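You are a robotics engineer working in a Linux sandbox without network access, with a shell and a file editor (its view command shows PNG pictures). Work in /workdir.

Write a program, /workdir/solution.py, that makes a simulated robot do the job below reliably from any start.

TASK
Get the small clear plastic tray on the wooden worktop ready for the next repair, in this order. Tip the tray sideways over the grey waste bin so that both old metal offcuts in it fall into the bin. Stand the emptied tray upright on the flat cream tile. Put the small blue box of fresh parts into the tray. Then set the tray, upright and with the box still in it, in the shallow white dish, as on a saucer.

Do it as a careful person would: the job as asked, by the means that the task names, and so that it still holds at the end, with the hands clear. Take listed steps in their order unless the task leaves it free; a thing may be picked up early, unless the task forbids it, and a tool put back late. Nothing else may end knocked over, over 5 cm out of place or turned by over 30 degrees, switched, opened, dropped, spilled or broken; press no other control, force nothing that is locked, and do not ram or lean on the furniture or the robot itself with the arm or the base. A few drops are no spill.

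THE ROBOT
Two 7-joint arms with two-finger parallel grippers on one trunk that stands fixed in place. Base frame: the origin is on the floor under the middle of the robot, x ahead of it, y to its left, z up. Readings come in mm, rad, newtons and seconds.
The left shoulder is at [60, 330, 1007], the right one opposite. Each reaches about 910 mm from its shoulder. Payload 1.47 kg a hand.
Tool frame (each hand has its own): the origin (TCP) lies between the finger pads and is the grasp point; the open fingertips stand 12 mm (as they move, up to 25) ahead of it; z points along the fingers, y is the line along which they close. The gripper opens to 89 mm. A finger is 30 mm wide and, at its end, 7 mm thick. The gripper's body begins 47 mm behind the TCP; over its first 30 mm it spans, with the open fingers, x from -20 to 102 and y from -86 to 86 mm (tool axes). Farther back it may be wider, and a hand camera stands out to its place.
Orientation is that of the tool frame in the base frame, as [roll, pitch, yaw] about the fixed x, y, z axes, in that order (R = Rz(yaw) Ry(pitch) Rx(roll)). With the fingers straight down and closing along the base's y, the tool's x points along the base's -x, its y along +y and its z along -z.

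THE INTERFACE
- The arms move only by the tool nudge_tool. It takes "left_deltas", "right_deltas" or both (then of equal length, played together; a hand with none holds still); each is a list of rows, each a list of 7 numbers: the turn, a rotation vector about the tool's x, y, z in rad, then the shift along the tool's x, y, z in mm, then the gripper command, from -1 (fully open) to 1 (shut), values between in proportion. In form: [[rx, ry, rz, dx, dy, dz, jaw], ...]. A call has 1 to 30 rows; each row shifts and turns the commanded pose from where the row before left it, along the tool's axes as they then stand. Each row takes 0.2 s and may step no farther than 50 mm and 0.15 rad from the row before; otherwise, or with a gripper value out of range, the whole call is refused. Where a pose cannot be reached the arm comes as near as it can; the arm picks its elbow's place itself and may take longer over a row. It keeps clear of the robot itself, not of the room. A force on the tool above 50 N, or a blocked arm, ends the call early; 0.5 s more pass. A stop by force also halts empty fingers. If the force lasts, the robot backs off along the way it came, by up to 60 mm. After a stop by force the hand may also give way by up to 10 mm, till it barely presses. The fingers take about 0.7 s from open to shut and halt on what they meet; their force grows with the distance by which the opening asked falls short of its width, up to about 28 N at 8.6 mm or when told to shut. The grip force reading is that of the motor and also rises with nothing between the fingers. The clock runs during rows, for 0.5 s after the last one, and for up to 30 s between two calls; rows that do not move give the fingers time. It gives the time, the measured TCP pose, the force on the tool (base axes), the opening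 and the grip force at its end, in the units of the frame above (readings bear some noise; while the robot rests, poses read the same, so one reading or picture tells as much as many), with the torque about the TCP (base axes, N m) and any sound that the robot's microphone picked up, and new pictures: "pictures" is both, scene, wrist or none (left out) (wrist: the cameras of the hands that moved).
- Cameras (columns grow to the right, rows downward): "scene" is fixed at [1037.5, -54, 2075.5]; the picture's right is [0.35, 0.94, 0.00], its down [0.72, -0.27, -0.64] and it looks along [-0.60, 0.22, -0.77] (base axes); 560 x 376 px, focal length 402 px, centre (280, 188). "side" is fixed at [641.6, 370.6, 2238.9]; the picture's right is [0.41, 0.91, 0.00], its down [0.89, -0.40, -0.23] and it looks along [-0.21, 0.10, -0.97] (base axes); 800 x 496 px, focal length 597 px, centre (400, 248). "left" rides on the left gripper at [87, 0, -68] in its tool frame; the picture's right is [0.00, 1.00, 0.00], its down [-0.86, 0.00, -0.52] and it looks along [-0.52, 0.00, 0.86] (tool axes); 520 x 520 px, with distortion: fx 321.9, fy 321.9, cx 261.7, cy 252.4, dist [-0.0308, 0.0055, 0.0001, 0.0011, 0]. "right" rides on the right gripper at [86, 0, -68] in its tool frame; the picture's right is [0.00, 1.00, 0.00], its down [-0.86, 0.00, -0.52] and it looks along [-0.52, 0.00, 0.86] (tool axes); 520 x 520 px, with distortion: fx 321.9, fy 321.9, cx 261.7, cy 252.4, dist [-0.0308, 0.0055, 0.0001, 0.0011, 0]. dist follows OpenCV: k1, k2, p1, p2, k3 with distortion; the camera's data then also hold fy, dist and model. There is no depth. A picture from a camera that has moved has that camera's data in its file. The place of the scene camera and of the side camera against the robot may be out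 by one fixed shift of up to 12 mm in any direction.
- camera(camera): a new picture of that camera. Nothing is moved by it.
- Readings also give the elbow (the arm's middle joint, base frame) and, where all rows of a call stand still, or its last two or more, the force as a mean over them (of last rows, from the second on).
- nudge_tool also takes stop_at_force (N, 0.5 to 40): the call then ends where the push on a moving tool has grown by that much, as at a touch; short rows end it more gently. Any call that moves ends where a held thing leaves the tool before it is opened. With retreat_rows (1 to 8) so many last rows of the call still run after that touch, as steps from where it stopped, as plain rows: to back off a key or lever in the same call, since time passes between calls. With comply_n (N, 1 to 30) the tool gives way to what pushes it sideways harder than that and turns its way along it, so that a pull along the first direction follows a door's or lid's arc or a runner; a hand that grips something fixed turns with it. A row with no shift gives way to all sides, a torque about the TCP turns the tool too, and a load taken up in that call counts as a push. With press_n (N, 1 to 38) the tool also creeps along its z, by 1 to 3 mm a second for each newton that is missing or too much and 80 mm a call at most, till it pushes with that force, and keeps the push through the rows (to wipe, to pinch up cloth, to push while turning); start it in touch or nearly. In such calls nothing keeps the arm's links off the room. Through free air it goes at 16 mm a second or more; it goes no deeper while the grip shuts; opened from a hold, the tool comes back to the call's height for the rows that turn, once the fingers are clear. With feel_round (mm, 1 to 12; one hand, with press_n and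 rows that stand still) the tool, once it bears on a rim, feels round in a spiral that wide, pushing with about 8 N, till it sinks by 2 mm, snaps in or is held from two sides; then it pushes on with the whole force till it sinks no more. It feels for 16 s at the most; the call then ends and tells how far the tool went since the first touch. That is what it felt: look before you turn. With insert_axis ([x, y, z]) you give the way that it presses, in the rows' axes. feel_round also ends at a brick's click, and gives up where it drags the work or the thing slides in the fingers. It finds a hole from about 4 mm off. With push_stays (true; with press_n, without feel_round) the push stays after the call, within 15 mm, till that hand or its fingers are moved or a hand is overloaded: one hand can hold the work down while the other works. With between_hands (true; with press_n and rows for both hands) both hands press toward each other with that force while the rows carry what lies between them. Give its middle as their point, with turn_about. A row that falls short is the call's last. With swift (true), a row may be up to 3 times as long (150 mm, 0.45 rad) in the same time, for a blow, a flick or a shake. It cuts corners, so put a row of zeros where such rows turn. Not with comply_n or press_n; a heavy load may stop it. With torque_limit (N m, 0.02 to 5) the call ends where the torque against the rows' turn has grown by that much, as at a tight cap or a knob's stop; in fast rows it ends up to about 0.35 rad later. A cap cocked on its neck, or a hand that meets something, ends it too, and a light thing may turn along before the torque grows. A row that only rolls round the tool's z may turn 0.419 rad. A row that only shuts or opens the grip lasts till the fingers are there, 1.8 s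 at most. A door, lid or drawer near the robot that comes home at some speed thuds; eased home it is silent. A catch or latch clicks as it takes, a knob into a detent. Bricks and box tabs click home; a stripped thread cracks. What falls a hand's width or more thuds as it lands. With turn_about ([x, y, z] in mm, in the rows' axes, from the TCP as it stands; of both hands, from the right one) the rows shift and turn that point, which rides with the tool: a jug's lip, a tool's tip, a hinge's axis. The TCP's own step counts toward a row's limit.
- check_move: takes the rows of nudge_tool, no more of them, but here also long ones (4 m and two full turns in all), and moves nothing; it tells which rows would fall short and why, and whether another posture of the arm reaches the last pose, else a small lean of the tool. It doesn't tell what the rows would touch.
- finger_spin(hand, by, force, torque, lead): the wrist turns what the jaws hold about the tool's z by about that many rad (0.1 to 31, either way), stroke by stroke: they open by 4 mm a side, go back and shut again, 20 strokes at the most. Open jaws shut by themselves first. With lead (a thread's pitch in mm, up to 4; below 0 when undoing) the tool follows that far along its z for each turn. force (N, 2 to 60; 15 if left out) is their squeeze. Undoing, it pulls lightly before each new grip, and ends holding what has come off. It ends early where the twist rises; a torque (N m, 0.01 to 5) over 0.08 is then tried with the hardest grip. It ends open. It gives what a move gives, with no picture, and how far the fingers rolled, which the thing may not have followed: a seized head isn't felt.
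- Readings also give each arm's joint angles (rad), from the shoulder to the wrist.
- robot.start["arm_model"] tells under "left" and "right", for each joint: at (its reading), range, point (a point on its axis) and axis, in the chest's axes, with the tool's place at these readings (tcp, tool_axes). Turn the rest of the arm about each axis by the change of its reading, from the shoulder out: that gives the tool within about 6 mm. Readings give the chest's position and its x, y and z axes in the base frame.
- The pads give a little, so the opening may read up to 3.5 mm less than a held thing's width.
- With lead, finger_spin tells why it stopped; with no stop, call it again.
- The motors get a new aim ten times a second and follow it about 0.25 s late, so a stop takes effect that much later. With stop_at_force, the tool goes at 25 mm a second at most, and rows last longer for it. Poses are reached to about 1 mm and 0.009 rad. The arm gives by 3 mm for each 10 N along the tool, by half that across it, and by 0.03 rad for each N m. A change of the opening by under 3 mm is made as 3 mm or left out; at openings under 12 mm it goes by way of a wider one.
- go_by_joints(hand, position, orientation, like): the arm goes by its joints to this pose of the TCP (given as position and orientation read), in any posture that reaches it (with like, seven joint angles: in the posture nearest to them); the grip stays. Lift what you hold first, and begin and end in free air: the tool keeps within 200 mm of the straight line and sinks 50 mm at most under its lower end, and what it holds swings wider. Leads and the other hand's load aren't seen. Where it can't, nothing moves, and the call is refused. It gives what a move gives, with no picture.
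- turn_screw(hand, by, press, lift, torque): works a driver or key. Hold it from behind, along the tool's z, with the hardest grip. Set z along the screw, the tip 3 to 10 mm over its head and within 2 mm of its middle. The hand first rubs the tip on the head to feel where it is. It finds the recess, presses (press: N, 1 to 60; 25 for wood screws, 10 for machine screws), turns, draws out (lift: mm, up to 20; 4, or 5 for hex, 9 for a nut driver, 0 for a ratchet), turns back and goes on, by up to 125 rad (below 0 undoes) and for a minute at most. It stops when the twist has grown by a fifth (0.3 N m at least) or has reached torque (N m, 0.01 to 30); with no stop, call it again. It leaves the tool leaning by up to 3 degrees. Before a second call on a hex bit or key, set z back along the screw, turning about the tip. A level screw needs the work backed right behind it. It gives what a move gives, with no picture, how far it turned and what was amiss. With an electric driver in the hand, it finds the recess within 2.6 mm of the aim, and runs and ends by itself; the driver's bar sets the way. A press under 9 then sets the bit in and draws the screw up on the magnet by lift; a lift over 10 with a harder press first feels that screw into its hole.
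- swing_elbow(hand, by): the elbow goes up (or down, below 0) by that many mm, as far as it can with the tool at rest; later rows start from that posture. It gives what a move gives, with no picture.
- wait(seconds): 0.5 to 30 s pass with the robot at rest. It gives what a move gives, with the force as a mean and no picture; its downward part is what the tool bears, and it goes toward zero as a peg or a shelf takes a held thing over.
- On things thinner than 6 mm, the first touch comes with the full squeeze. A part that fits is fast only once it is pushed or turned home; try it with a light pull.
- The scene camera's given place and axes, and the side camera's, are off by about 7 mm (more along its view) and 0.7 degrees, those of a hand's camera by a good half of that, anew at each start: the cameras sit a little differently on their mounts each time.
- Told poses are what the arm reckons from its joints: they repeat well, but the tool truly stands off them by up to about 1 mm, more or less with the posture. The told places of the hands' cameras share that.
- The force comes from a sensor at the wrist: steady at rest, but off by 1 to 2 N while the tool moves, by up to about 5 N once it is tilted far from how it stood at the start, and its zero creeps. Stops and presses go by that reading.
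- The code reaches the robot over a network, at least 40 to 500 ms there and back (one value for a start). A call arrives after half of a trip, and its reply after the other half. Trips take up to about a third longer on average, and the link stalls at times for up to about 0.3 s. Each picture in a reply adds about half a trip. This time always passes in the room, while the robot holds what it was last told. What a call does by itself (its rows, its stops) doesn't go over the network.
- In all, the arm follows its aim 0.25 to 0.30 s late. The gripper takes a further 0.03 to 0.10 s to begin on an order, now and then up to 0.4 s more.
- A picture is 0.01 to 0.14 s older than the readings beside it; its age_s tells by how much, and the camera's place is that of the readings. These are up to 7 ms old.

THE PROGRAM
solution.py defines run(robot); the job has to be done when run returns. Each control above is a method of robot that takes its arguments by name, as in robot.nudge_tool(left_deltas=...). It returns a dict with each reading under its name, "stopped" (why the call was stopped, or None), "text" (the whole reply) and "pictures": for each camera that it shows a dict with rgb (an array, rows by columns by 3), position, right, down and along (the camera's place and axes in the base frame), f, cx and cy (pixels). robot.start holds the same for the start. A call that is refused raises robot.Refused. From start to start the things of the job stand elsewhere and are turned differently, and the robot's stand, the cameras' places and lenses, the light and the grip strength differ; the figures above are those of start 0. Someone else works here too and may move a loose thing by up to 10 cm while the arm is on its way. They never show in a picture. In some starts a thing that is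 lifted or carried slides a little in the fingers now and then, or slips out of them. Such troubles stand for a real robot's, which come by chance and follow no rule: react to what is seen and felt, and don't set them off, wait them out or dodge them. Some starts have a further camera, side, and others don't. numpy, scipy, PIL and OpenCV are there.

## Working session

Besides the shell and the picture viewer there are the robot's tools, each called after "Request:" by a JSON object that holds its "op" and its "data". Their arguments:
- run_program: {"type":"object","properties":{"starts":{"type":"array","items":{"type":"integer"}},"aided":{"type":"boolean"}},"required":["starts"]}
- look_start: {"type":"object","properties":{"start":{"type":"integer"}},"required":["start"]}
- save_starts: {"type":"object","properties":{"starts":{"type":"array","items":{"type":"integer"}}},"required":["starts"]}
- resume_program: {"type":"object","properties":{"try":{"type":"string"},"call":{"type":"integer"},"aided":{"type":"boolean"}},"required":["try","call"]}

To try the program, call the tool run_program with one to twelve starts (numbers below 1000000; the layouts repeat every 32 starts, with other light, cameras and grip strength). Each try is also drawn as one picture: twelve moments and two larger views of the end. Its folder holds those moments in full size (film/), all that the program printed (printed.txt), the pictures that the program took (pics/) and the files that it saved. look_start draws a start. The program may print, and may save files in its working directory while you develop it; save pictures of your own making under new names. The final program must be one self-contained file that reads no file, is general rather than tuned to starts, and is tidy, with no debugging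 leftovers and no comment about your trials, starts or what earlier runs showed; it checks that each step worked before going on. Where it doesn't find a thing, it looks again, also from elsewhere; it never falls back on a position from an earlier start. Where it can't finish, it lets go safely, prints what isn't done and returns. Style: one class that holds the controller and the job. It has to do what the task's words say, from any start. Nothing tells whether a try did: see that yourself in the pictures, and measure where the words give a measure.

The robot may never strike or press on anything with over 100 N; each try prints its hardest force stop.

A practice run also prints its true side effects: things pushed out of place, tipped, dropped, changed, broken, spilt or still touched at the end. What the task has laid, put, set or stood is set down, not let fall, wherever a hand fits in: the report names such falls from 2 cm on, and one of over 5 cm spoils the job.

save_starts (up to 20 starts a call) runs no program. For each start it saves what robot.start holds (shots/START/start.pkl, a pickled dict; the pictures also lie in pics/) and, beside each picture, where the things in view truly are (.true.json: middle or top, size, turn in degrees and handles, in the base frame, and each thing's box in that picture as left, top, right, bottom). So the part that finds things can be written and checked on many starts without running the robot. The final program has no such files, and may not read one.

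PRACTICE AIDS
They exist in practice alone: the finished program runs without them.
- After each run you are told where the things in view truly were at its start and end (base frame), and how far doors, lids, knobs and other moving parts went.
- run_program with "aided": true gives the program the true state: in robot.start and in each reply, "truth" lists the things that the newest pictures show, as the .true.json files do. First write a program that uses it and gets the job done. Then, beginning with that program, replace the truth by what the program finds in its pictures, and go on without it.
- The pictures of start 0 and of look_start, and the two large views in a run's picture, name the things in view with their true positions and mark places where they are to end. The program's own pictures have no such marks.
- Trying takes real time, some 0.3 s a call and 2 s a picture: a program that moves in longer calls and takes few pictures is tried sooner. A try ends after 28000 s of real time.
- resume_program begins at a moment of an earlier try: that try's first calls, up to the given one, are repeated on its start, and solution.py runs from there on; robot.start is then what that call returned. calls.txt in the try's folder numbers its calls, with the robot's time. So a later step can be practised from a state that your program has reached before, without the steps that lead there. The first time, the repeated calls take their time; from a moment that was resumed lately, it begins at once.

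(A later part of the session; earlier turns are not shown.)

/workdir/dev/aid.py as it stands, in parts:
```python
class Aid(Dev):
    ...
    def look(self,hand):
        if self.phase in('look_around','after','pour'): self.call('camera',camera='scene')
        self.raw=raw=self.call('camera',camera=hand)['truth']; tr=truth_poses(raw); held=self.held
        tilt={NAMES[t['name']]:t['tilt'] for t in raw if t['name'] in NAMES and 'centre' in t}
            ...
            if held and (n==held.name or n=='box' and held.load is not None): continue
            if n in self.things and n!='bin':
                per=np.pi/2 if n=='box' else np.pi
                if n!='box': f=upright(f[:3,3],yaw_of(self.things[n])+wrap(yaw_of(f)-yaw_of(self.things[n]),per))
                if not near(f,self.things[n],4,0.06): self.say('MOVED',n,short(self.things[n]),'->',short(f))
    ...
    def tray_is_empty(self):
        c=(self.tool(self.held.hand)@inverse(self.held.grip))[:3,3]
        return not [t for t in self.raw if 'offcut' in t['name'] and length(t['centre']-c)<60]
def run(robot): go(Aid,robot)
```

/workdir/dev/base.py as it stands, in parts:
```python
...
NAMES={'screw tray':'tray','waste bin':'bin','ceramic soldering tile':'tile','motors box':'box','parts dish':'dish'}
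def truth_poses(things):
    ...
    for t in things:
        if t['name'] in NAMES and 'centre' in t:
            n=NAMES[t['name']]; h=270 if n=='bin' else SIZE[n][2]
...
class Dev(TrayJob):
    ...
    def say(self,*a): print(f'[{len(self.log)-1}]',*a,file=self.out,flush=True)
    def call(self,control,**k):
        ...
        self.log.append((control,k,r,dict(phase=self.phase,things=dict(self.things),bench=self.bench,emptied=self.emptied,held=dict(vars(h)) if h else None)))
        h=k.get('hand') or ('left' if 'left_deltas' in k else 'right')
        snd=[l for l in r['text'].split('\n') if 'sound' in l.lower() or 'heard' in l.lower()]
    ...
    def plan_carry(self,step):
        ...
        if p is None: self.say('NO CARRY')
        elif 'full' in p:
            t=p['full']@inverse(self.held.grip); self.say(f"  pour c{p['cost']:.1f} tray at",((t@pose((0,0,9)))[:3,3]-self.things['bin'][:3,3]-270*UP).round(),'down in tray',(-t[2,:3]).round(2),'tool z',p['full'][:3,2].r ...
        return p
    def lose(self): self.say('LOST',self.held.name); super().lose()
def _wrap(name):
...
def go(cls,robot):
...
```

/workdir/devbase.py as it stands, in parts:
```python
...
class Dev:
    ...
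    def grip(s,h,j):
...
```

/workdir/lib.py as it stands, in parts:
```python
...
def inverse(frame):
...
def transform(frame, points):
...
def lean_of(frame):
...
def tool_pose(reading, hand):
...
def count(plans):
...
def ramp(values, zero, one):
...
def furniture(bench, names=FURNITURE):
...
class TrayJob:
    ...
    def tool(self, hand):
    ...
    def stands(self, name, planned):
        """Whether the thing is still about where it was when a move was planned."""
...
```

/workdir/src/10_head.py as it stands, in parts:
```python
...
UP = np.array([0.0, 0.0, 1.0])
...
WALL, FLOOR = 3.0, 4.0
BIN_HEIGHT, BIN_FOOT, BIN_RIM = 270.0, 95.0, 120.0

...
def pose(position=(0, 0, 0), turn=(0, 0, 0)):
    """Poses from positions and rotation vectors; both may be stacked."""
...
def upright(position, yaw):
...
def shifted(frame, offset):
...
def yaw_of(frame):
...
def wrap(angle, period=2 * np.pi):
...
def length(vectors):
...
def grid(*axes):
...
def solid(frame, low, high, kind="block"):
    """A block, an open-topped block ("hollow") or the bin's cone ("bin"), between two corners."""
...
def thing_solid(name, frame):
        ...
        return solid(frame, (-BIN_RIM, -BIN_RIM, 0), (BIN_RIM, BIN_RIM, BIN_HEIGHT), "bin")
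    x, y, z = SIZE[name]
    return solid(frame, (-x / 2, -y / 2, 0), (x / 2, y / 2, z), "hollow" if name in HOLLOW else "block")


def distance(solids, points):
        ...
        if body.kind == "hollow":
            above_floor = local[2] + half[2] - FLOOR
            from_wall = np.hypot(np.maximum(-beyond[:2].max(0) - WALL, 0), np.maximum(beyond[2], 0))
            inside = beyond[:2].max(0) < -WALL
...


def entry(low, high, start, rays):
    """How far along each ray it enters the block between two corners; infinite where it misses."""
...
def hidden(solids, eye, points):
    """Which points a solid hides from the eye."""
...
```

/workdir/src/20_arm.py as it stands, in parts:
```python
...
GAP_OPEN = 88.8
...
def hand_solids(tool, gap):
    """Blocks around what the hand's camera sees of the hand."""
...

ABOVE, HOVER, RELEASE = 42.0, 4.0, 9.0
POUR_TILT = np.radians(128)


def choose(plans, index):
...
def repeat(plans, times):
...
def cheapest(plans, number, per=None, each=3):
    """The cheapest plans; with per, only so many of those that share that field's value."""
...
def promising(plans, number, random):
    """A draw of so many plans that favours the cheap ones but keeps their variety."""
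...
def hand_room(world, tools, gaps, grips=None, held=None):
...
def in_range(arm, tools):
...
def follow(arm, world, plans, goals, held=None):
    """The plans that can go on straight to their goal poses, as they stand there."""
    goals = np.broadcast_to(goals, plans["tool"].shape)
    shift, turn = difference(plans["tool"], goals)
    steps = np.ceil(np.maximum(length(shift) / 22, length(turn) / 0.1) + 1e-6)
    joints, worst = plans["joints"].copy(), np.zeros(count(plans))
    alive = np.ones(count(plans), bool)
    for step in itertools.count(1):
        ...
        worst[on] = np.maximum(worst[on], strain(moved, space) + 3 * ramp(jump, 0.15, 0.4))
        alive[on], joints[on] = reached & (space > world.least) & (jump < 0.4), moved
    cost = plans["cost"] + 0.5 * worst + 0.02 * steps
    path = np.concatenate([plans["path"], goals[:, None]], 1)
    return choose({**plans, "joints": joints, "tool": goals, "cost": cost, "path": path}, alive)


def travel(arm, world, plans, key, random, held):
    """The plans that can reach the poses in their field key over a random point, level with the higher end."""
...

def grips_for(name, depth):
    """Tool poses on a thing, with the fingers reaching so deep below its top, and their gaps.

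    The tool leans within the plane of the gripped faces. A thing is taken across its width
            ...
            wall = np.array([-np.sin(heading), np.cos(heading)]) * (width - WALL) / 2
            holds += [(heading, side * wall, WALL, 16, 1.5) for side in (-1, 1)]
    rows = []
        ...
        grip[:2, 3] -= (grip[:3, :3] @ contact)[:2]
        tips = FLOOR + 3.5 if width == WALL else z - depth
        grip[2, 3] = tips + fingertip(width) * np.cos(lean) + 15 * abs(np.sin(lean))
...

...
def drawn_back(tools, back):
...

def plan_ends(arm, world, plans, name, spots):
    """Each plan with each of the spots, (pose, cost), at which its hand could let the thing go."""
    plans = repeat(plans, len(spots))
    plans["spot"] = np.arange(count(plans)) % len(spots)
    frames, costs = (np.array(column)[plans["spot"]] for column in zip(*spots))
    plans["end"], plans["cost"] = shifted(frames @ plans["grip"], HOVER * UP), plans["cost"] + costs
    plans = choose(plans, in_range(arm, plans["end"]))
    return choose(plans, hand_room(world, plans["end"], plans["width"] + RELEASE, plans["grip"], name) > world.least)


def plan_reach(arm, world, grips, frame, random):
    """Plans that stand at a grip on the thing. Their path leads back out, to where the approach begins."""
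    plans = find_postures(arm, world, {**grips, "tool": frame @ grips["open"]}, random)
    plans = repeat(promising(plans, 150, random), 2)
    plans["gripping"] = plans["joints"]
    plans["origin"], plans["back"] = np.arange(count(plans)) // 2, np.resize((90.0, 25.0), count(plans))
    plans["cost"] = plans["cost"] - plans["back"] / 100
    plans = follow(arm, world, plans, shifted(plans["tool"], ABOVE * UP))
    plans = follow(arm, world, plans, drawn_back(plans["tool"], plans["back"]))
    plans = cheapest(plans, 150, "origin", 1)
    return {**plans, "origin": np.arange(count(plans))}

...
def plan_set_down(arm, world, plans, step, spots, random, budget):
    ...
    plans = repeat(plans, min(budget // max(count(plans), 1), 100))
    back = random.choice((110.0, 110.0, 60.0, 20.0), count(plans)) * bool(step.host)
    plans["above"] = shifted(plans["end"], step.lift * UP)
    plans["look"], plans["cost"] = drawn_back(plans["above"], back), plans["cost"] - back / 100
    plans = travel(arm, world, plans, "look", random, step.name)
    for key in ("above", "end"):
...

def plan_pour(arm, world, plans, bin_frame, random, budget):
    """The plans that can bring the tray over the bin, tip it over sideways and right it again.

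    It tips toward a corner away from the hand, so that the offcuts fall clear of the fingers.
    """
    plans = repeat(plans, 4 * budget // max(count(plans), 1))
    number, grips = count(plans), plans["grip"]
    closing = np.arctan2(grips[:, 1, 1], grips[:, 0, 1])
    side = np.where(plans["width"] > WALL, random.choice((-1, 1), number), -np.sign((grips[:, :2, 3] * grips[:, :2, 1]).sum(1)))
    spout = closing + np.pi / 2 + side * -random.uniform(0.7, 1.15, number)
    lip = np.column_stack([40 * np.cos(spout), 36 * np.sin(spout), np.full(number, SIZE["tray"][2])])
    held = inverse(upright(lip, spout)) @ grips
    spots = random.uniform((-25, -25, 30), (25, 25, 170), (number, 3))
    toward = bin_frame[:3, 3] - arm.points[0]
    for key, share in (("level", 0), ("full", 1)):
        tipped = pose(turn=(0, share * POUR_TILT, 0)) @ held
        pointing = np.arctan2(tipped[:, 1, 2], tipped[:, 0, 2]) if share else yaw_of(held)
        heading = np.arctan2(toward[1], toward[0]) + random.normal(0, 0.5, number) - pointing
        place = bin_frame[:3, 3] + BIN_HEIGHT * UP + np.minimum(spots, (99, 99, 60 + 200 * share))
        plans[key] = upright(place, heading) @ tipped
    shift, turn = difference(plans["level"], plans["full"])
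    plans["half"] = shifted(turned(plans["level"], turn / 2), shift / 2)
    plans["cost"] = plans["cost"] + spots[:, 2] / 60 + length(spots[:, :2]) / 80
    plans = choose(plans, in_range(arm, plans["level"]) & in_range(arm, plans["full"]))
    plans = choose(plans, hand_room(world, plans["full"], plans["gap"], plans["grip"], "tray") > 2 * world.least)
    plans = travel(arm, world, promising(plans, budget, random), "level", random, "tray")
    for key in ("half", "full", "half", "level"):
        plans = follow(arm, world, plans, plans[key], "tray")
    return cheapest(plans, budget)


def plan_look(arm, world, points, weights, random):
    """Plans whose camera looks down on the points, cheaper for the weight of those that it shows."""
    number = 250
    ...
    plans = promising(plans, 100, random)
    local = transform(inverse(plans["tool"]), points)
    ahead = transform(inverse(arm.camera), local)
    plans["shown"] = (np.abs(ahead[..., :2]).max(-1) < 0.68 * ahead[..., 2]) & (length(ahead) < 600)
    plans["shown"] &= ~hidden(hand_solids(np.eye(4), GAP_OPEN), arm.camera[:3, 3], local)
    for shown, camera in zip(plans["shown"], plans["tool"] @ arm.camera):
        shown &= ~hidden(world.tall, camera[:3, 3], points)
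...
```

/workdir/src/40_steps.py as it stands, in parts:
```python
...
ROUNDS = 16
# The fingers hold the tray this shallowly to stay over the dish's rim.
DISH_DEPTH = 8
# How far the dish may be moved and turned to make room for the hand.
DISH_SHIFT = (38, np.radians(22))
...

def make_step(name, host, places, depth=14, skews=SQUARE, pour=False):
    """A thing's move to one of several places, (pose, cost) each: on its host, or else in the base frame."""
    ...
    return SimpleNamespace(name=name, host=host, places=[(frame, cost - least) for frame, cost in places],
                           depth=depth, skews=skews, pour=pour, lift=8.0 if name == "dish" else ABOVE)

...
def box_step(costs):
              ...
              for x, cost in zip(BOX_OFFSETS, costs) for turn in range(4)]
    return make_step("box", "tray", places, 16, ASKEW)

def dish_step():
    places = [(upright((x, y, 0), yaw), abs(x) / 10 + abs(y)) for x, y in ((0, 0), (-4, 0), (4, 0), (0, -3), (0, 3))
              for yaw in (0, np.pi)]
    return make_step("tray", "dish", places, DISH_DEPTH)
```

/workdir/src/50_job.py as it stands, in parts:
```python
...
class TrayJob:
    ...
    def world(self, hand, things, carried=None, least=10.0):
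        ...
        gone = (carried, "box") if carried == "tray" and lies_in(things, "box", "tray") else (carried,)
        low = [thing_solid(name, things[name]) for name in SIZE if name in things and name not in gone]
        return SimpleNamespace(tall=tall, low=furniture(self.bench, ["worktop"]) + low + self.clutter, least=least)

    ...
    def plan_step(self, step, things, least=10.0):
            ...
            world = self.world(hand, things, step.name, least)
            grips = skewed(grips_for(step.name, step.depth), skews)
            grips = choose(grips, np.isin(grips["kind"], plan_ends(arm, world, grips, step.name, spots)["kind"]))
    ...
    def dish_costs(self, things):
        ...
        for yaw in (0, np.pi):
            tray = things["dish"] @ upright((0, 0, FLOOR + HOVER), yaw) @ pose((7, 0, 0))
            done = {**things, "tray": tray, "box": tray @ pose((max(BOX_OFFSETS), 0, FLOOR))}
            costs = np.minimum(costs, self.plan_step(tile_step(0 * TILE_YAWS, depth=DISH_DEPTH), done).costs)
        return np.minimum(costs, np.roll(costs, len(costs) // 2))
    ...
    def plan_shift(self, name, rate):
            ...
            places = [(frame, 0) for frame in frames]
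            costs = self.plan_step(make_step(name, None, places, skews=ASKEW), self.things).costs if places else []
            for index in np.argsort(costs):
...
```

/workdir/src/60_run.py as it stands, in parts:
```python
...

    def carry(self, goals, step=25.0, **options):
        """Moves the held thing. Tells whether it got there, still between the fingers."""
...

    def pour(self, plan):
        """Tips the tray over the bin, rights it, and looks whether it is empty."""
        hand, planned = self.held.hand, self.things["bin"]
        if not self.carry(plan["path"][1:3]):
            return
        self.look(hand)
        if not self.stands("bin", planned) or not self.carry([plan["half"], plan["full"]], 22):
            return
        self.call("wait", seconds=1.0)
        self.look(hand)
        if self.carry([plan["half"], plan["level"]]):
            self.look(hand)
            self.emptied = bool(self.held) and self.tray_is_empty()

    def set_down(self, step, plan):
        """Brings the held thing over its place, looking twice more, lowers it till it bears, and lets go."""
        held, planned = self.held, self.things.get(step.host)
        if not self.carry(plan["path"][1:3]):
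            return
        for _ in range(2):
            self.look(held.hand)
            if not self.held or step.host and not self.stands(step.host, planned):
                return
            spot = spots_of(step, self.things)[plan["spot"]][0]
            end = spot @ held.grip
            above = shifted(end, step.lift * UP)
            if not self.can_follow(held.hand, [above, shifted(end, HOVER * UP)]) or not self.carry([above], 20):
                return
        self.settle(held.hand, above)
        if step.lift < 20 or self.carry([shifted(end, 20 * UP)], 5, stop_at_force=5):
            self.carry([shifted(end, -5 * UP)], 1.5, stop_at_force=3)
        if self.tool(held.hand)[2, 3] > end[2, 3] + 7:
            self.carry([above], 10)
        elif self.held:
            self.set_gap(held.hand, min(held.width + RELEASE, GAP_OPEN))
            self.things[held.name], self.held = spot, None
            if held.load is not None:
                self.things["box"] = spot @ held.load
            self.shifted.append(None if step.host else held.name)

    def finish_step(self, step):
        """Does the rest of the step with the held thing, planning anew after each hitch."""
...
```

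```bash
cd /workdir; cat > d.sh <<'E'
# dev log without the quiet lines
for r in "$@"; do echo "== $r"; grep -vE 'the force on the tool changed|held (tray|box|dish) d \[ *-?[01]\.[0-9]* +-?[01]\.[0-9]* +-?[01]\.[0-9]* *\]' runs/$r/dev.txt | cut -c1-230 | uniq; done
E
sh d.sh 012_start1 012_start2 012_start4 012_start5 012_start6 012_start8
```

```text
== 012_start1
[6] dish cost 30.0 dish->None r w 3 l 40 s  0 c 5.5
[6] PLAN dish->None r w 3 l 40 s  0 c 5.5 6s
[6] pick_up
[17] set_down
[28] dish cost 1.1 None
[28] PLAN tray->tile r w 3 l 50 s  0 c 8.6 4s
[28] pick_up
[39]   pour c8.7 tray at [ -4.  23. 181.] down in tray [-0.61  0.49  0.62] tool z [0.95 0.31 0.02]
[39] pour
[45]   wait r n0 t67.0 p[518.0, 7.0, 1309.1] gap 2.8 gf 24.1 F[-0.4, 0.0, 0.0]  heard: thud
[47]   held tray d [0.5 2.4 0.4] dyaw 30 tilt 124 vs 128 gap 2.8
[50] set_down
[62] PLAN box->tray r w48 l 40 s -0 c-0.0 1s
[62] pick_up
[74] set_down
[86] dish cost -0.6 None
[86] PLAN tray->dish r w60 l 70 s  0 c 4.4 0s
[86] pick_up
[93] MOVED box [764.0, -278.0, 911.0] y75 -> [946.0, -190.0, 987.0] y135
[101] MOVED box [946.0, -190.0, 987.0] y135 -> [763.0, -278.0, 974.0] y75
[101] NO CARRY
[101] END ['put the box into the tray', 'set the tray in the dish'] 148.2
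== 012_start2
[5] dish cost 1.6 None
[5] PLAN tray->tile r w 3 l 60 s  0 c 8.0 2s
[5] pick_up
[17]   pour c5.3 tray at [-12.  25. 147.] down in tray [-0.37 -0.69  0.62] tool z [ 0.95  0.3  -0.01]
[17] pour
[18]   nudge r n26 t29.7 p[847.5, -174.7, 1116.0] gap 0.0 gf 20.9 F[0.8, 0.4, -0.1] stopped in row 6 (right hand): the held thing left the tool; the commanded pose is now the measured one heard: thud
[18]   pour c3.9 tray at [-14.  10.  92.] down in tray [-0.33 -0.71  0.62] tool z [0.99 0.15 0.02]
[18] pour
[21]   held tray d [-149.6  332.7  359.3] dyaw -58 tilt 0 vs 0 gap 0.0
[21] LOST tray
[24] dish cost 1.5 None
[24] PLAN tray->tile r w60 l 60 s  0 c 6.3 3s
[24] pick_up
[38]   pour c4.6 tray at [ 31. -19.  90.] down in tray [-0.45  0.65  0.62] tool z [-0.27  0.96 -0.07]
[38] pour
[42]   nudge r n30 t74.8 p[558.2, 9.7, 1246.3] gap 60.1 gf 25.6 F[-0.1, 0.3, 0.3]  heard: thud
[46]   held tray d [ 5.1 -0.6  5.3] dyaw 25 tilt 126 vs 128 gap 60.1
[49]   held tray d [ 1.5 -0.1 11.2] dyaw -0 tilt 3 vs 0 gap 60.1
[49] set_down
[53] MOVED box [627.0, -139.0, 895.0] y-117 -> [982.0, -225.0, 987.0] y135
[61] MOVED box [982.0, -225.0, 987.0] y135 -> [627.0, -139.0, 895.0] y-117
[61] PLAN box->tray r w46 l 60 s  0 c 0.1 2s
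[61] pick_up
[77] set_down
[89] dish cost -2.8 None
[89] PLAN tray->dish r w 3 l 40 s  0 c 2.2 0s
[89] pick_up
[101] set_down
[119] END [] 207.6
== 012_start4
[7] dish cost 0.4 None
[7] PLAN tray->None l w 3 l 50 s  0 c 7.9 33s
[7] pick_up
[19] set_down
[32] dish cost 0.5 None
[32] PLAN tray->tile l w60 l 50 s  0 c 4.4 3s
[32] pick_up
[45]   pour c3.5 tray at [ 28. -15. 136.] down in tray [ 0.52 -0.59  0.62] tool z [ 0.13  0.99 -0.  ]
[45] pour
[49]   nudge l n30 t112.5 p[412.9, 427.9, 1283.2] gap 60.0 gf 28.4 F[0.3, -0.7, 0.0]  heard: thud
[50]   nudge l n5 t114.3 p[418.6, 426.8, 1290.4] gap 60.0 gf 27.2 F[0.3, -0.7, 0.1]  heard: thud
[53]   held tray d [-1.6  2.3  1. ] dyaw 26 tilt 128 vs 128 gap 60.0
[57] set_down
[69] PLAN box->tray l w46 l 30 s  0 c 2.3 2s
[69] pick_up
[83] set_down
[95] dish cost -4.6 None
[95] PLAN tray->dish l w60 l 30 s  0 c 0.4 1s
[95] pick_up
[108] set_down
[120] MOVED tray [739.0, 431.0, 899.0] y42 -> [697.0, 393.0, 1039.0] y42
[120] MOVED box [747.8, 437.3, 903.0] y-138 -> [706.0, 399.0, 1043.0] y-138
[120] MOVED dish [739.0, 431.0, 895.0] y-138 -> [697.0, 393.0, 1035.0] y-138
[127] END [] 241.7
== 012_start5
[7] dish cost -0.2 None
[7] PLAN tray->tile r w60 l 40 s  0 c 4.5 3s
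[7] pick_up
[19]   pour c4.1 tray at [  3.   3. 150.] down in tray [0.53 0.58 0.62] tool z [0.96 0.25 0.13]
[19] pour
[24]   nudge r n4 t46.5 p[526.5, 102.9, 1301.0] gap 60.0 gf 28.1 F[3.3, -0.4, 1.3]  heard: thud, thud
[30] set_down
[32]   held tray d [-1.  -0.4  2.5] dyaw -1 tilt 2 vs 0 gap 60.0
[34]   held tray d [-3.2  1.   2.9] dyaw -0 tilt 4 vs 0 gap 60.0
[45] PLAN box->tray r w48 l 50 s  0 c-0.5 2s
[45] pick_up
[57] set_down
[70] dish cost -5.1 None
[70] PLAN tray->dish r w60 l 40 s  0 c-0.1 1s
[70] pick_up
[85] set_down
[97] MOVED tray [863.0, -193.0, 899.0] y-25 -> [798.0, -163.0, 1028.0] y-25
[97] MOVED box [872.6, -196.0, 903.0] y-25 -> [807.0, -165.0, 1032.0] y-25
[97] MOVED dish [863.0, -193.0, 895.0] y-25 -> [797.0, -163.0, 1024.0] y-25
[102] END [] 162.0
== 012_start6
[6] dish cost 30.0 dish->None r w 3 l 40 s  0 c 2.7
[6] PLAN dish->None r w 3 l 40 s  0 c 2.7 6s
[6] pick_up
[17] set_down
[28] dish cost 0.5 None
[28] PLAN tray->tile r w60 l 40 s  0 c 3.2 4s
[28] pick_up
[40]   pour c3.5 tray at [ 10.  -6. 141.] down in tray [ 0.36 -0.7   0.62] tool z [-0.2   0.95  0.24]
[40] pour
[44]   nudge r n30 t70.7 p[557.1, 95.2, 1287.9] gap 59.9 gf 25.6 F[0.0, -2.5, 1.7]  heard: thud
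[45]   nudge r n3 t71.8 p[561.2, 94.3, 1293.2] gap 59.9 gf 25.8 F[-0.4, -2.5, 1.9]  heard: thud
[51]   held tray d [2.3 0.8 8.5] dyaw -0 tilt 5 vs 0 gap 59.9
[51] set_down
[52]   nudge r n23 t85.5 p[623.6, -259.6, 1135.6] gap 0.0 gf 18.5 F[0.1, -0.3, 0.6] stopped in row 20 (right hand): the held thing left the tool; the commanded pose is now the measured one heard: thud, thud
[52] LOST tray
[53]   nudge r n2 t87.1 p[623.7, -259.9, 1135.3] gap 69.1 gf 0.1 F[-0.1, -0.1, 1.1]  heard: thud, thud
[55] TILT tray 90 [4.0, -350.0, 21.0] y177
[55] dish cost 0.4 None
[55] PLAN none 1s
[55] dish cost 0.5 None
[55] PLAN none 1s
[55] dish cost 0.4 None
[55] PLAN none 1s
[55] dish cost 0.5 None
[55] PLAN none 2s
[55] dish cost 0.5 None
[55] PLAN none 2s
[55] dish cost 0.4 None
[55] PLAN none 2s
[55] dish cost 0.5 None
[55] PLAN none 2s
[55] dish cost 0.5 None
[55] PLAN none 2s
[55] dish cost 0.5 None
[55] PLAN none 2s
[55] dish cost 0.4 None
[55] PLAN none 2s
[55] dish cost 0.5 None
[55] PLAN none 1s
[55] dish cost 0.4 None
[55] PLAN none 1s
[55] dish cost 0.4 None
[55] PLAN none 1s
[55] dish cost 0.5 None
[55] PLAN none 1s
[58] END ['stand the tray on the tile', 'put the box into the tray', 'set the tray in the dish'] 112.9
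== 012_start8
[6] dish cost -0.5 None
[6] PLAN tray->tile r w 3 l 40 s -0 c 4.6 3s
[6] pick_up
[19]   pour c2.5 tray at [-22.  24.  74.] down in tray [ 0.52 -0.59  0.62] tool z [ 0.99 -0.06  0.09]
[19] pour
[23]   nudge r n30 t45.7 p[489.3, 81.0, 1241.7] gap 2.9 gf 18.3 F[-0.2, 0.3, 0.1]  heard: thud, thud
[30] set_down
[42] PLAN box->tray r w48 l 60 s-23 c 4.7 2s
[42] pick_up
[54]   held box d [ 1.6 -1.5  5.1] dyaw -8 tilt 1 vs 0 gap 47.3
[54] set_down
[67] MOVED box [691.9, -327.1, 911.0] y135 -> [946.0, -261.0, 987.0] y135
[67] PLAN none 2s
[71] END ['put the box into the tray', 'set the tray in the dish'] 166.2
```

```bash
cd /workdir; cat > t_dbg.py <<'E'
from t_common import *
np.set_printoptions(suppress=True,linewidth=200)
for r in ('009_start3','009_start0','012_start1','012_start2','012_start4','012_start5','012_start6','012_start8'):
    log=pickle.load(open(f'runs/{r}/log.pkl','rb')); rd=log[0][2]
    for i,e in enumerate(log):
        if 'left_position' in e[2]: rd=e[2]
        if e[3] and e[3]['phase'] in('pour',) and e[3]['held'] and e[0]!='camera':
            h=e[3]['held']; tool=tool_pose(rd,h['hand']); tray=tool@inverse(h['grip']); t=e[2].get('truth',[])
            offs=[x['centre'] for x in t if 'offcut' in x['name']]
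            print(r,i,e[0][:4],f"t{rd['time_s']} tilt {np.degrees(lean_of(tray)):.0f} down",(-tray[2,:3]).round(2),'offs',[ (transform(inverse(tray),[o])[0].round(),transform(inverse(tool),[o])[0].round()) if o[2]>1000 else ('bin',(o-e[3]['things']['bin'][:3,3]).round()) for o in offs],'thud'*e[2]['text'].count('thud'))
E
python t_dbg.py | sed 's/array//g'
```

```text
009_start3 20 nudg t36.5 tilt 0 down [ 0.  0. -1.] offs [(([16., -1.,  6.]), ([-26.,  -1.,   5.])), (([-15.,  -1.,   6.]), ([-7., -1., 28.]))] 
009_start3 23 nudg t43.4 tilt 122 down [-0.53 -0.66  0.53] offs [('bin', ([-33., -51.,   5.])), ('bin', ([-66.,   0.,   5.]))] thudthud
009_start3 24 nudg t44.5 tilt 128 down [-0.51 -0.6   0.62] offs [('bin', ([-33., -51.,   5.])), ('bin', ([-66.,   0.,   5.]))] 
009_start3 25 wait t46.1 tilt 128 down [-0.51 -0.6   0.62] offs [('bin', ([-33., -51.,   5.])), ('bin', ([-66.,   0.,   5.]))] 
009_start3 28 nudg t52.8 tilt 0 down [ 0.01 -0.   -1.  ] offs [] 
009_start0 18 nudg t32.7 tilt 0 down [-0.01  0.   -1.  ] offs [(([15.,  1.,  6.]), ([-6., -0., 29.])), (([-16.,   1.,   5.]), ([-27.,  -0.,   6.]))] 
009_start0 21 nudg t40.0 tilt 104 down [ 0.08 -0.96  0.25] offs [(([ -7., -26.,   5.]), ([-21.,  26.,  12.])), (([-31., -26.,   5.]), ([-37.,  26.,  -6.]))] 
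009_start0 22 nudg t43.0 tilt 128 down [ 0.51 -0.6   0.61] offs [('bin', ([ 76., -41.,   5.])), ('bin', ([ 43., -69.,   5.]))] thudthudthud
009_start0 23 wait t44.7 tilt 128 down [ 0.51 -0.6   0.61] offs [('bin', ([ 76., -41.,   5.])), ('bin', ([ 43., -69.,   5.]))] 
009_start0 26 nudg t52.1 tilt 24 down [-0.18 -0.36 -0.92] offs [] 
009_start0 27 nudg t54.0 tilt 0 down [ 0.01 -0.   -1.  ] offs [] 
012_start1 40 nudg t57.8 tilt 0 down [-0. -0. -1.] offs [(([14., -0.,  3.]), ([-21.,  55.,  25.])), (([-16.,  -1.,   3.]), ([-21.,  25.,  25.]))] 
012_start1 43 nudg t64.5 tilt 122 down [-0.67  0.52  0.53] offs [(([-34.,  19.,  14.]), ([-2.,  6., 33.])), (([-37.,  18.,  12.]), ([-4.,  3., 34.]))] 
012_start1 44 nudg t65.5 tilt 128 down [-0.61  0.5   0.61] offs [(([-69.,  55.,  66.]), ([ 61., -30.,  27.])), (([-36.,  18.,  14.]), ([-2.,  3., 33.]))] 
012_start1 45 wait t67.0 tilt 128 down [-0.61  0.5   0.61] offs [('bin', ([ 4., 41.,  5.])), (([-36.,  18.,  14.]), ([-3.,  3., 33.]))] thud
012_start1 48 nudg t73.3 tilt 0 down [ 0. -0. -1.] offs [('bin', ([ 4., 41.,  5.]))] 
012_start2 18 nudg t29.7 tilt 0 down [-0. -0. -1.] offs [('bin', ([ 358., -289.,    1.])), ('bin', ([ 339., -253.,    5.]))] thud
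012_start2 19 nudg t35.4 tilt 0 down [-0. -0. -1.] offs [('bin', ([ 358., -289.,    1.])), ('bin', ([ 339., -253.,    5.]))] 
012_start2 39 nudg t67.3 tilt 0 down [-0. -0. -1.] offs [(([ 3., 21.,  5.]), ([-17.,  20.,  13.]))] 
012_start2 42 nudg t74.8 tilt 122 down [-0.47  0.71  0.53] offs [('bin', ([ 28., -17.,  19.]))] thud
012_start2 43 nudg t75.9 tilt 128 down [-0.44  0.65  0.62] offs [('bin', ([-53., -44.,   5.]))] 
012_start2 44 wait t77.7 tilt 128 down [-0.44  0.65  0.62] offs [('bin', ([-53., -44.,   5.]))] 
012_start2 47 nudg t84.8 tilt 0 down [-0.01 -0.   -1.  ] offs [] 
012_start4 46 nudg t104.8 tilt 0 down [ 0. -0. -1.] offs [(([17.,  1.,  5.]), ([-6., -1., 29.])), (([-13.,   2.,   5.]), ([-25.,  -2.,   7.]))] 
012_start4 49 nudg t112.5 tilt 114 down [ 0.45 -0.8   0.4 ] offs [(([ 31., -27.,   4.]), ([ 2., 26., 40.])), ('bin', ([64., 43.,  5.]))] thud
012_start4 50 nudg t114.3 tilt 128 down [ 0.53 -0.58  0.62] offs [('bin', ([  7., -48.,   5.])), ('bin', ([64., 43.,  5.]))] thud
012_start4 51 wait t116.1 tilt 128 down [ 0.53 -0.58  0.61] offs [('bin', ([  7., -48.,   5.])), ('bin', ([64., 43.,  5.]))] 
012_start4 54 nudg t123.7 tilt 2 down [ 0.   -0.04 -1.  ] offs [] 
012_start4 55 nudg t124.8 tilt 0 down [-0.01  0.   -1.  ] offs [] 
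012_start5 20 nudg t37.3 tilt 0 down [-0.01  0.   -1.  ] offs [(([14., -0.,  5.]), ([-6.,  1., 29.])), (([-16.,  -1.,   5.]), ([-28.,   2.,   9.]))] 
012_start5 23 nudg t44.3 tilt 115 down [0.52 0.74 0.43] offs [(([30., 26., 10.]), ([ 10., -26.,  34.])), (([44., 37., 45.]), ([ 43., -37.,  18.]))] 
012_start5 24 nudg t46.5 tilt 128 down [0.53 0.58 0.61] offs [('bin', ([27., 42.,  5.])), ('bin', ([-44.,  27.,   5.]))] thudthud
012_start5 25 wait t48.1 tilt 128 down [0.53 0.58 0.61] offs [('bin', ([27., 42.,  5.])), ('bin', ([-44.,  27.,   5.]))] 
012_start5 28 nudg t55.9 tilt 0 down [ 0. -0. -1.] offs [] 
012_start6 41 nudg t63.8 tilt 0 down [ 0. -0. -1.] offs [(([16.,  0.,  5.]), ([-6.,  0., 27.])), (([-15.,   1.,   5.]), ([-29.,  -0.,   7.]))] 
012_start6 44 nudg t70.7 tilt 119 down [ 0.33 -0.81  0.48] offs [(([ 30., -26.,  19.]), ([14., 26., 26.])), ('bin', ([-27., -12.,  26.]))] thud
012_start6 45 nudg t71.8 tilt 128 down [ 0.36 -0.7   0.61] offs [('bin', ([ 45., -58.,   5.])), ('bin', ([ -2., -33.,   5.]))] thud
012_start6 46 wait t73.4 tilt 128 down [ 0.36 -0.7   0.61] offs [('bin', ([ 45., -58.,   5.])), ('bin', ([ -2., -33.,   5.]))] 
012_start6 49 nudg t80.2 tilt 0 down [ 0.  0. -1.] offs [] 
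012_start8 20 nudg t37.8 tilt 0 down [ 0. -0. -1.] offs [(([15., -1.,  5.]), ([-18., -56.,  25.])), (([-14.,  -1.,   5.]), ([-18., -26.,  25.]))] 
012_start8 23 nudg t45.7 tilt 115 down [ 0.68 -0.59  0.43] offs [('bin', ([-8., 24., 16.])), ('bin', ([52., 17., 38.]))] thudthud
012_start8 24 nudg t47.4 tilt 128 down [ 0.53 -0.58  0.62] offs [('bin', ([-2., 17.,  5.])), ('bin', ([29., 12.,  5.]))] 
012_start8 25 wait t49.2 tilt 128 down [ 0.53 -0.58  0.62] offs [('bin', ([-2., 17.,  5.])), ('bin', ([29., 12.,  5.]))] 
012_start8 28 nudg t57.2 tilt 0 down [-0.  0. -1.] offs [] 
```

View /workdir/runs/012_start2/film.png

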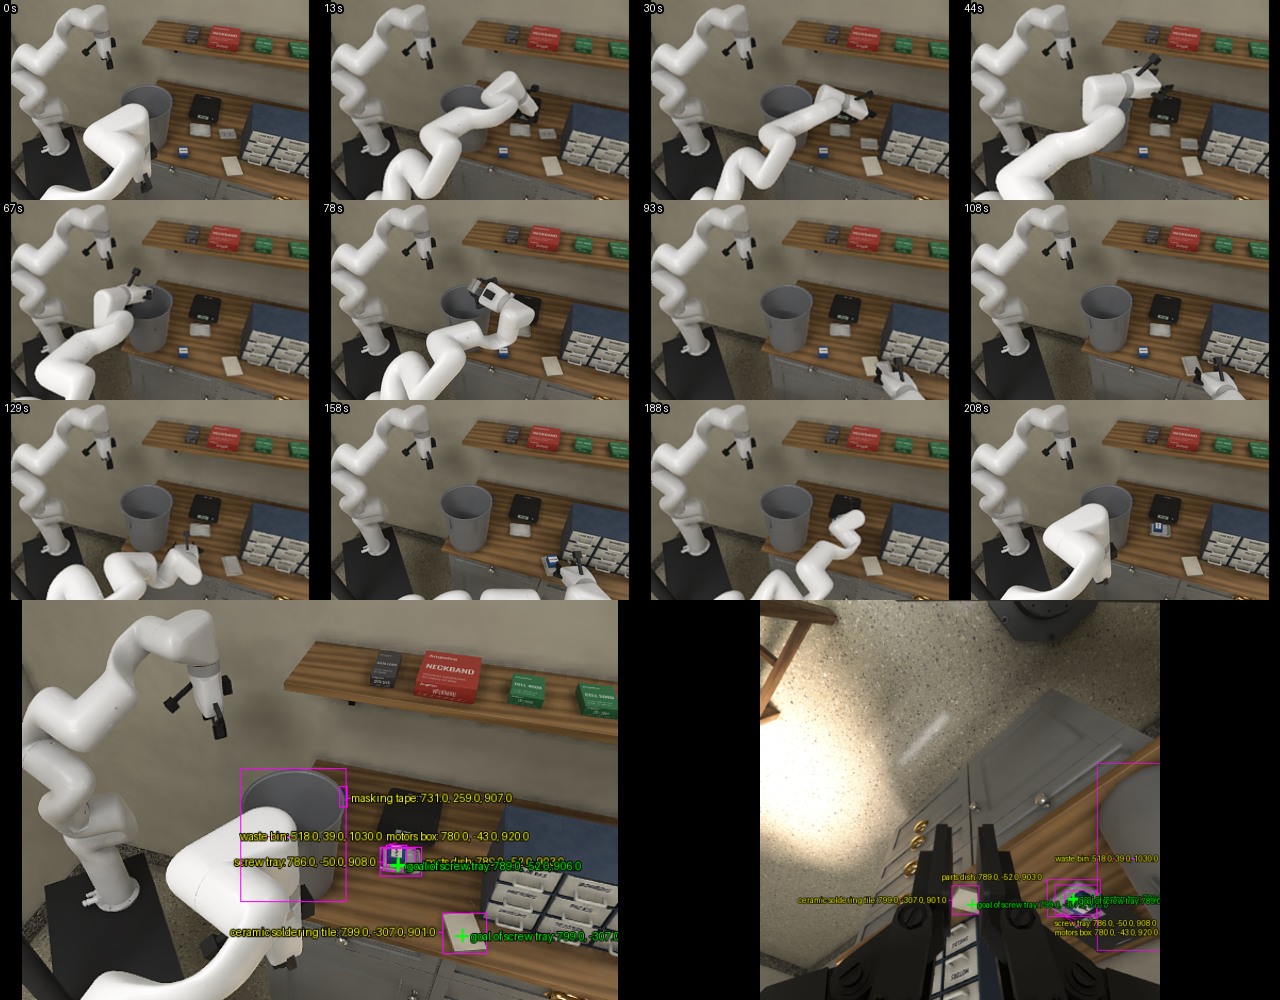

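```bash
cd /workdir
python - <<'E'
p='/workdir/src/10_head.py'; s=open(p).read()
s=s.replace("above_floor = local[2] + half[2] - FLOOR\n","above_floor = local[2] + half[2] - FLOOR + SKIM\n")
s=s.replace("BIN_HEIGHT, BIN_FOOT,","# Heights are known better than places, so the fingers may pass this much nearer to a level surface.\nSKIM = 1.5\nBIN_HEIGHT, BIN_FOOT,")
open(p,'w').write(s)

p='/workdir/src/20_arm.py'; s=open(p).read()
s=s.replace("ABOVE, HOVER, RELEASE = 42.0, 4.0, 9.0\nPOUR_TILT = np.radians(128)\n","""ABOVE, RELEASE = 42.0, 9.0
# How high over a thing's foot the fingertips hold it; on the box they stay over the tray's rim.
TIPS = {"tray": 2.0, "dish": 3.0, "box": 17.0}
# How far over its place a thing may be let go where the fingers have no room to open lower down.
DROPS = np.array([0.0, 13.0])
# The stages of tipping the tray: its tilt, and how far its low side has gone from the far end to the corner.
POUR = np.array([(0.0, 0.3), (0.8, 0.3), (1.55, 0.85), (2.27, 1.0)])
""")
s=s.replace('''    joints, worst = plans["joints"].copy(), np.zeros(count(plans))
''','''    joints, worst, risk = plans["joints"].copy(), np.zeros(count(plans)), np.zeros(count(plans))
''')
s=s.replace('''        alive[on], joints[on] = reached & (space > world.least) & (jump < 0.4), moved
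    cost = plans["cost"] + 0.5 * worst + 0.02 * steps
''','''        alive[on], joints[on] = reached & (space > world.least) & (jump < 0.4), moved
        if held:
            x, y, z = transform(inverse(world.bench), tools[:, :3, 3]).T
            risk[on] += 0.3 * ramp(np.minimum(x, y), 45, -15) + z / 6000
    cost = plans["cost"] + 0.5 * worst + 0.02 * steps + risk
''')
s=s.replace('''    """The plans that can go on straight to their goal poses, as they stand there."""''','''    """The plans that can go on straight to their goal poses, as they stand there.

    What is held should stay low and over the worktop, where a fall does least harm.
    """''')
s=s.replace('''def grips_for(name, depth):
    """Tool poses on a thing, with the fingers reaching so deep below its top, and their gaps.
''','''def grips_for(name):
    """Tool poses on a thing, and their gaps.
''')
s=s.replace("holds += [(heading, side * wall, WALL, 16, 1.5)","holds += [(heading, side * wall, WALL, 16, 3)")
s=s.replace("tips = FLOOR + 3.5 if width == WALL else z - depth","tips = FLOOR + 1.5 if width == WALL else TIPS[name]")
s=s.replace("    x, y, z = SIZE[name]\n    holds = []","    x, y, _ = SIZE[name]\n    holds = []")
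a=s.index("def plan_ends("); b=s.index("def plan_reach(")
s=s[:a]+'''def plan_ends(arm, world, plans, name, spots):
    """Each plan with each of the spots, (pose, cost), at which its hand could let the thing go."""
    plans = repeat(plans, len(spots) * len(DROPS))
    plans["spot"], drops = np.arange(count(plans)) // len(DROPS) % len(spots), np.resize(DROPS, count(plans))
    frames, costs = (np.array(column)[plans["spot"]] for column in zip(*spots))
    plans["place"], plans["end"] = frames, shifted(frames @ plans["grip"], np.outer(drops, UP))
    fits = in_range(arm, plans["end"])
    fits[fits] = hand_room(world, plans["end"][fits], plans["width"][fits] + RELEASE, plans["grip"][fits], name) > world.least
    plans["cost"] = plans["cost"] + costs + drops / 5
    return choose(plans, fits & ~((drops > 0) & np.roll(fits, 1)))


def in_sight(arm, tools, points):
    """Which of the points the hand's camera has in its picture, clear of the open fingers."""
    local = transform(inverse(tools), points)
    ahead = transform(inverse(arm.camera), local)
    framed = (np.abs(ahead[..., :2]).max(-1) < 0.7 * ahead[..., 2]) & (length(ahead) < 600)
    return framed & ~hidden(hand_solids(np.eye(4), GAP_OPEN), arm.camera[:3, 3], local)


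'''+s[b:]
s=s.replace('''    back = random.choice((110.0, 110.0, 60.0, 20.0), count(plans)) * bool(step.host)
    plans["above"] = shifted(plans["end"], step.lift * UP)
    plans["look"], plans["cost"] = drawn_back(plans["above"], back), plans["cost"] - back / 100
''','''    plans["look"] = plans["above"] = shifted(plans["place"] @ plans["grip"], step.lift * UP)
    if step.host:
        plans = repeat(plans, 6)
        offsets = random.uniform((-1, -1, 0), (1, 1, 1), (count(plans), 3)) * random.uniform(20, 110, (count(plans), 1))
        plans["look"] = shifted(plans["above"], offsets)
        points = transform(plans["place"], grid((-45, 0, 45), (-35, 0, 35), [0]))
        eyes = (plans["grip"] @ arm.camera)[:, None, :3, 3]
        x, y, z = SIZE[step.name]
        rays = transform(plans["grip"] @ inverse(plans["look"]), points) - eyes
        shown = in_sight(arm, plans["look"], points) & (entry((-x / 2, -y / 2, 0), (x / 2, y / 2, z), eyes, rays) > 1)
        plans["cost"] = plans["cost"] + 4 * ramp(shown.mean(1), 0.7, 0)
        plans = promising(plans, budget, random)
''')
a=s.index("def plan_pour("); b=s.index("def plan_look(")
s=s[:a]+'''def plan_pour(arm, world, plans, bin_frame, random, budget):
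    """The plans that can bring the tray over the bin, tip it over sideways and right it again.

    It dips away from the hand before it rolls over, so that the offcuts fall clear of the fingers.
    """
    plans = repeat(plans, 4 * budget // max(count(plans), 1))
    number, grips = count(plans), plans["grip"]
    pinched = plans["width"] < 2 * WALL
    side = np.where(pinched, -np.sign((grips[:, :2, 3] * grips[:, :2, 1]).sum(1)), random.choice((-1, 1), number))
    roll = side * random.uniform(0.7, np.where(pinched, 1.5, 1.0))
    forward = np.arctan2(grips[:, 1, 1], grips[:, 0, 1]) + np.pi / 2
    spouts = forward[:, None] - roll[:, None] * np.where(pinched[:, None], 1, POUR[:, 1])
    lips = np.stack([40 * np.cos(spouts), 36 * np.sin(spouts), 0 * spouts + SIZE["tray"][2]], -1)
    tipped = pose(turn=np.outer(POUR[:, 0], (0, 1, 0))) @ inverse(upright(lips, spouts)) @ grips[:, None]
    toward = bin_frame[:3, 3] - arm.points[0]
    pointing = np.column_stack([yaw_of(tipped[:, 0]), np.arctan2(tipped[:, -1, 1, 2], tipped[:, -1, 0, 2])])
    first, last = (np.arctan2(toward[1], toward[0]) + random.normal(0, 0.5, (number, 2)) - pointing).T
    share = POUR[:, 0] / POUR[-1, 0]
    spots = random.uniform((-25, -25, 20), (25, 25, 170), (number, 3))
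    places = spots[:, None] - np.maximum(spots[:, None, 2:] - 60, 0) * np.outer(1 - share, UP)
    stages = upright(bin_frame[:3, 3] + BIN_HEIGHT * UP + places, first[:, None] + np.outer(wrap(last - first), share))
    plans["pour"] = stages @ tipped
    plans["level"], full = plans["pour"][:, 0], plans["pour"][:, -1]
    plans["cost"] = plans["cost"] + spots[:, 2] / 60 + length(spots[:, :2]) / 80
    plans = choose(plans, in_range(arm, plans["level"]) & in_range(arm, full))
    plans = choose(plans, hand_room(world, plans["pour"][:, -1], plans["gap"], plans["grip"], "tray") > 2 * world.least)
    plans = travel(arm, world, promising(plans, budget, random), "level", random, "tray")
    for stage in (1, 2, 3, 2, 1, 0):
        plans = follow(arm, world, plans, plans["pour"][:, stage], "tray")
    return cheapest(plans, budget)


'''+s[b:]
s=s.replace('''    local = transform(inverse(plans["tool"]), points)
    ahead = transform(inverse(arm.camera), local)
    plans["shown"] = (np.abs(ahead[..., :2]).max(-1) < 0.68 * ahead[..., 2]) & (length(ahead) < 600)
    plans["shown"] &= ~hidden(hand_solids(np.eye(4), GAP_OPEN), arm.camera[:3, 3], local)
''','''    plans["shown"] = in_sight(arm, plans["tool"], points)
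''')
open(p,'w').write(s)

p='/workdir/src/40_steps.py'; s=open(p).read()
s=s.replace("# The fingers hold the tray this shallowly to stay over the dish's rim.\nDISH_DEPTH = 8\n","")
s=s.replace("places, depth=14, skews","places, skews").replace("depth=depth, ","").replace("places, 16, ASKEW","places, ASKEW").replace("places, DISH_DEPTH)","places)")
s=s.replace("((0, 0), (-4, 0), (4, 0), (0, -3), (0, 3))","((0, 0), (-5.5, 0), (5.5, 0), (0, -3), (0, 3))")
open(p,'w').write(s)

p='/workdir/src/50_job.py'; s=open(p).read()
s=s.replace("grips_for(step.name, step.depth)","grips_for(step.name)").replace(", depth=DISH_DEPTH","").replace("FLOOR + HOVER","FLOOR + 2")
s=s.replace('''        low = [thing_solid(name, things[name]) for name in SIZE if name in things and name not in gone]
        return SimpleNamespace(tall=tall, low=furniture(self.bench, ["worktop"]) + low + self.clutter, least=least)''','''        low = furniture(shifted(self.bench, -SKIM * UP), ["worktop"])
        low += [thing_solid(name, shifted(things[name], -SKIM * UP * (name == "tile")))
                for name in SIZE if name in things and name not in gone]
        return SimpleNamespace(tall=tall, low=low + self.clutter, least=least, bench=self.bench)''')
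s=s.replace("tray = things[\"dish\"] @ upright((0, 0, FLOOR + 2), yaw) @ pose((7, 0, 0))","tray = things[\"dish\"] @ upright((0, 0, FLOOR + 9), yaw) @ pose((4, 0, 0))")
open(p,'w').write(s)

p='/workdir/src/60_run.py'; s=open(p).read()
a=s.index("    def carry("); b=s.index("    def lose(")
s=s[:a]+'''    def carry(self, goals, step=42.0, **options):
        """Moves the held thing. Tells whether it got there, still between the fingers."""
        if not self.held:
            return False
        stopped = self.move(self.held.hand, goals, step, **options)
        if self.gap(self.held.hand) < max(self.held.gap - 20, 0.7) or "left the tool" in (stopped or ""):
            self.lose()
        return bool(self.held) and not stopped

    def convey(self, goals):
        """Carries the held thing from pose to pose, with a look at it after each."""
        for goal in goals:
            if not self.carry([goal]):
                return False
            self.look(self.held.hand)
        return bool(self.held)

'''+s[b:]
a=s.index("    def pour("); b=s.index("    def finish_step(")
s=s[:a]+'''    def pour(self, plan):
        """Tips the tray over the bin, rights it, and looks whether it is empty."""
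        planned, stages = self.things["bin"], plan["pour"]
        if self.convey(plan["path"][1:3]) and self.stands("bin", planned) and self.carry(stages[1:3], 36):
            if self.carry(stages[3:], 25):
                self.call("wait", seconds=0.5)
                self.look(self.held.hand)
            if self.carry(stages[2::-1]):
                self.look(self.held.hand)
                self.emptied = bool(self.held) and self.tray_is_empty()

    def set_down(self, step, plan):
        """Brings the held thing over its place, looking twice more, lowers it till it bears, and lets go."""
        held, planned = self.held, self.things.get(step.host)
        if not self.convey(plan["path"][1:3]):
            return
        for last in (False, True):
            if step.host and not self.stands(step.host, planned):
                return
            spot = spots_of(step, self.things)[plan["spot"]][0]
            ends = shifted(spot @ held.grip, np.outer(np.arange(DROPS[-1] + 3), UP))
            world = self.world(held.hand, self.things, held.name)
            drop = np.argmax(np.minimum(hand_room(world, ends, np.full(len(ends), held.width + RELEASE)), 12))
            above = shifted(ends[0], step.lift * UP)
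            if not self.can_follow(held.hand, [above, ends[drop]]) or not (last or self.convey([above])):
                return
        self.settle(held.hand, above)
        if step.lift < 20 or self.carry([shifted(ends[0], 20 * UP)], 5, stop_at_force=5):
            self.carry([ends[drop] if drop > 3 else shifted(ends[0], -4 * UP)], 2, stop_at_force=3)
        if self.held and self.tool(held.hand)[2, 3] > ends[drop, 2, 3] + 7:
            self.carry([above], 10)
        elif self.held:
            if 0 < drop <= 3:
                self.move(held.hand, [ends[drop]])
            self.set_gap(held.hand, min(held.width + RELEASE, GAP_OPEN))
            self.things[held.name], self.held = spot, None
            if held.load is not None:
                self.things["box"] = spot @ held.load
            self.shifted.append(None if step.host else held.name)

'''+s[b:]
open(p,'w').write(s)

p='/workdir/dev/base.py'; s=open(p).read()
s=s.replace("if t['name'] in NAMES and 'centre' in t:","if t['name'] in NAMES and 'tilt' in t and 'centre' in t and (t['name']!='motors box' or sorted(t['size'])==[34,46,48]):")
s=s.replace("elif 'full' in p:","elif 'pour' in p:").replace("p['full']","p['pour'][-1]")
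s=s.replace("""        h=k.get('hand') or""","""        if h and 'truth' in r and control!='camera':
            c=[t['centre'] for t in r['truth'] if NAMES.get(t['name'])==h.name and 'tilt' in t and 'centre' in t and (h.name!='box' or sorted(t['size'])==[34,46,48])]
            if c:
                c=transform(inverse(self.tool(h.hand)),c)[0]
                if hasattr(h,'c') and length(c-h.c)>2.5: self.say('  SLID',h.name,(c-h.c).round(1),'in thing',(h.grip[:3,:3]@(c-h.c)).round(1),f"t{r['time_s']} since grip {r['time_s']-h.t0:.1f} z{self.tool(h.hand)[2,3]:.0f} n{len(k.get(h.hand+'_deltas',[]))}")
                if not hasattr(h,'c'): h.t0=r['time_s']
                h.c=c
        h=k.get('hand') or""")
open(p,'w').write(s)
p='/workdir/dev/aid.py'; s=open(p).read()
s=s.replace("self.raw=raw=self.call('camera',camera=hand)['truth'];","self.raw=raw=[t for t in self.call('camera',camera=hand)['truth'] if t['name']!='motors box' or sorted(t['size'])==[34,46,48]];")
s=s.replace("if self.phase in('look_around','after','pour'):","if self.phase in('look_around','after'):")
s=s.replace("if n in self.things and n!='bin':","if n in self.things:").replace("if n!='box': f=","if n not in('box','bin'): f=")
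s=s.replace("""        return not [t for t in self.raw if 'offcut' in t['name'] and length(t['centre']-c)<60]""","""        raw=self.raw+self.call('camera',camera='scene')['truth']
        return not [t for t in raw if 'offcut' in t['name'] and length(t['centre']-c)<60]""")
open(p,'w').write(s)
E
sh build.sh aid; cat > t_plan.py <<'E'
from t_common import *
class Fake: pass
def job(s):
    d,th,b=load(s); r=Fake(); r.start=d; j=TrayJob(r); j.bench=b; j.things=th
    tr=json.load(open(f'/workdir/shots/{s}/pics/000_scene.true.json'))['things']
    j.clutter=[solid(upright(t['centre'],np.radians(t['yaw'])),-np.array(t['size'])/2,np.array(t['size'])/2) for t in tr if t['name'] in('kitchen scale','masking tape')]
    return j
def desc(w):
    if not w.hand: return 'NONE'
    r=w.reach; sk=np.degrees(wrap(yaw_of(r['open']),np.pi/2)); return f"{w.step.name}>{w.step.host or '-'} {w.hand[0]} w{r['width']:.0f} l{np.degrees(np.arcsin(r['grip'][2,0])):.0f}{f' s{sk:.0f}' if abs(sk)>1 else ''} c{w.cost:.1f}"
if __name__=='__main__':
  for s in [int(a) for a in sys.argv[1:]] or range(31):
    j=job(s); t=time.time(); line=f'{s:2d} '
    for _ in range(8):
        if not j.undone(): break
        w=j.plan_next(); line+=desc(w)+' | '
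        if not w.hand: continue
        j.things=after(j.things,w.step.name,spots_of(w.step,j.things)[w.costs.argmin()][0]); j.shifted.append(None if w.step.host else w.step.name)
        j.emptied|=w.step.pour; j.stood|=w.step.host=='tile'
    print(line,f'{time.time()-t:.0f}s',flush=True)
E
export OMP_NUM_THREADS=1 OPENBLAS_NUM_THREADS=1; (timeout 560 python t_plan.py $(seq 0 2 30) > /tmp/a.txt 2>&1 &) ; timeout 560 python t_plan.py $(seq 1 2 29) > /tmp/b.txt 2>&1; sleep 20; sort -n /tmp/a.txt /tmp/b.txt
```

```text
Still running in the background as job /tmp/bash_jobs.1000/b63f676ddb9a (pid 2960).
```

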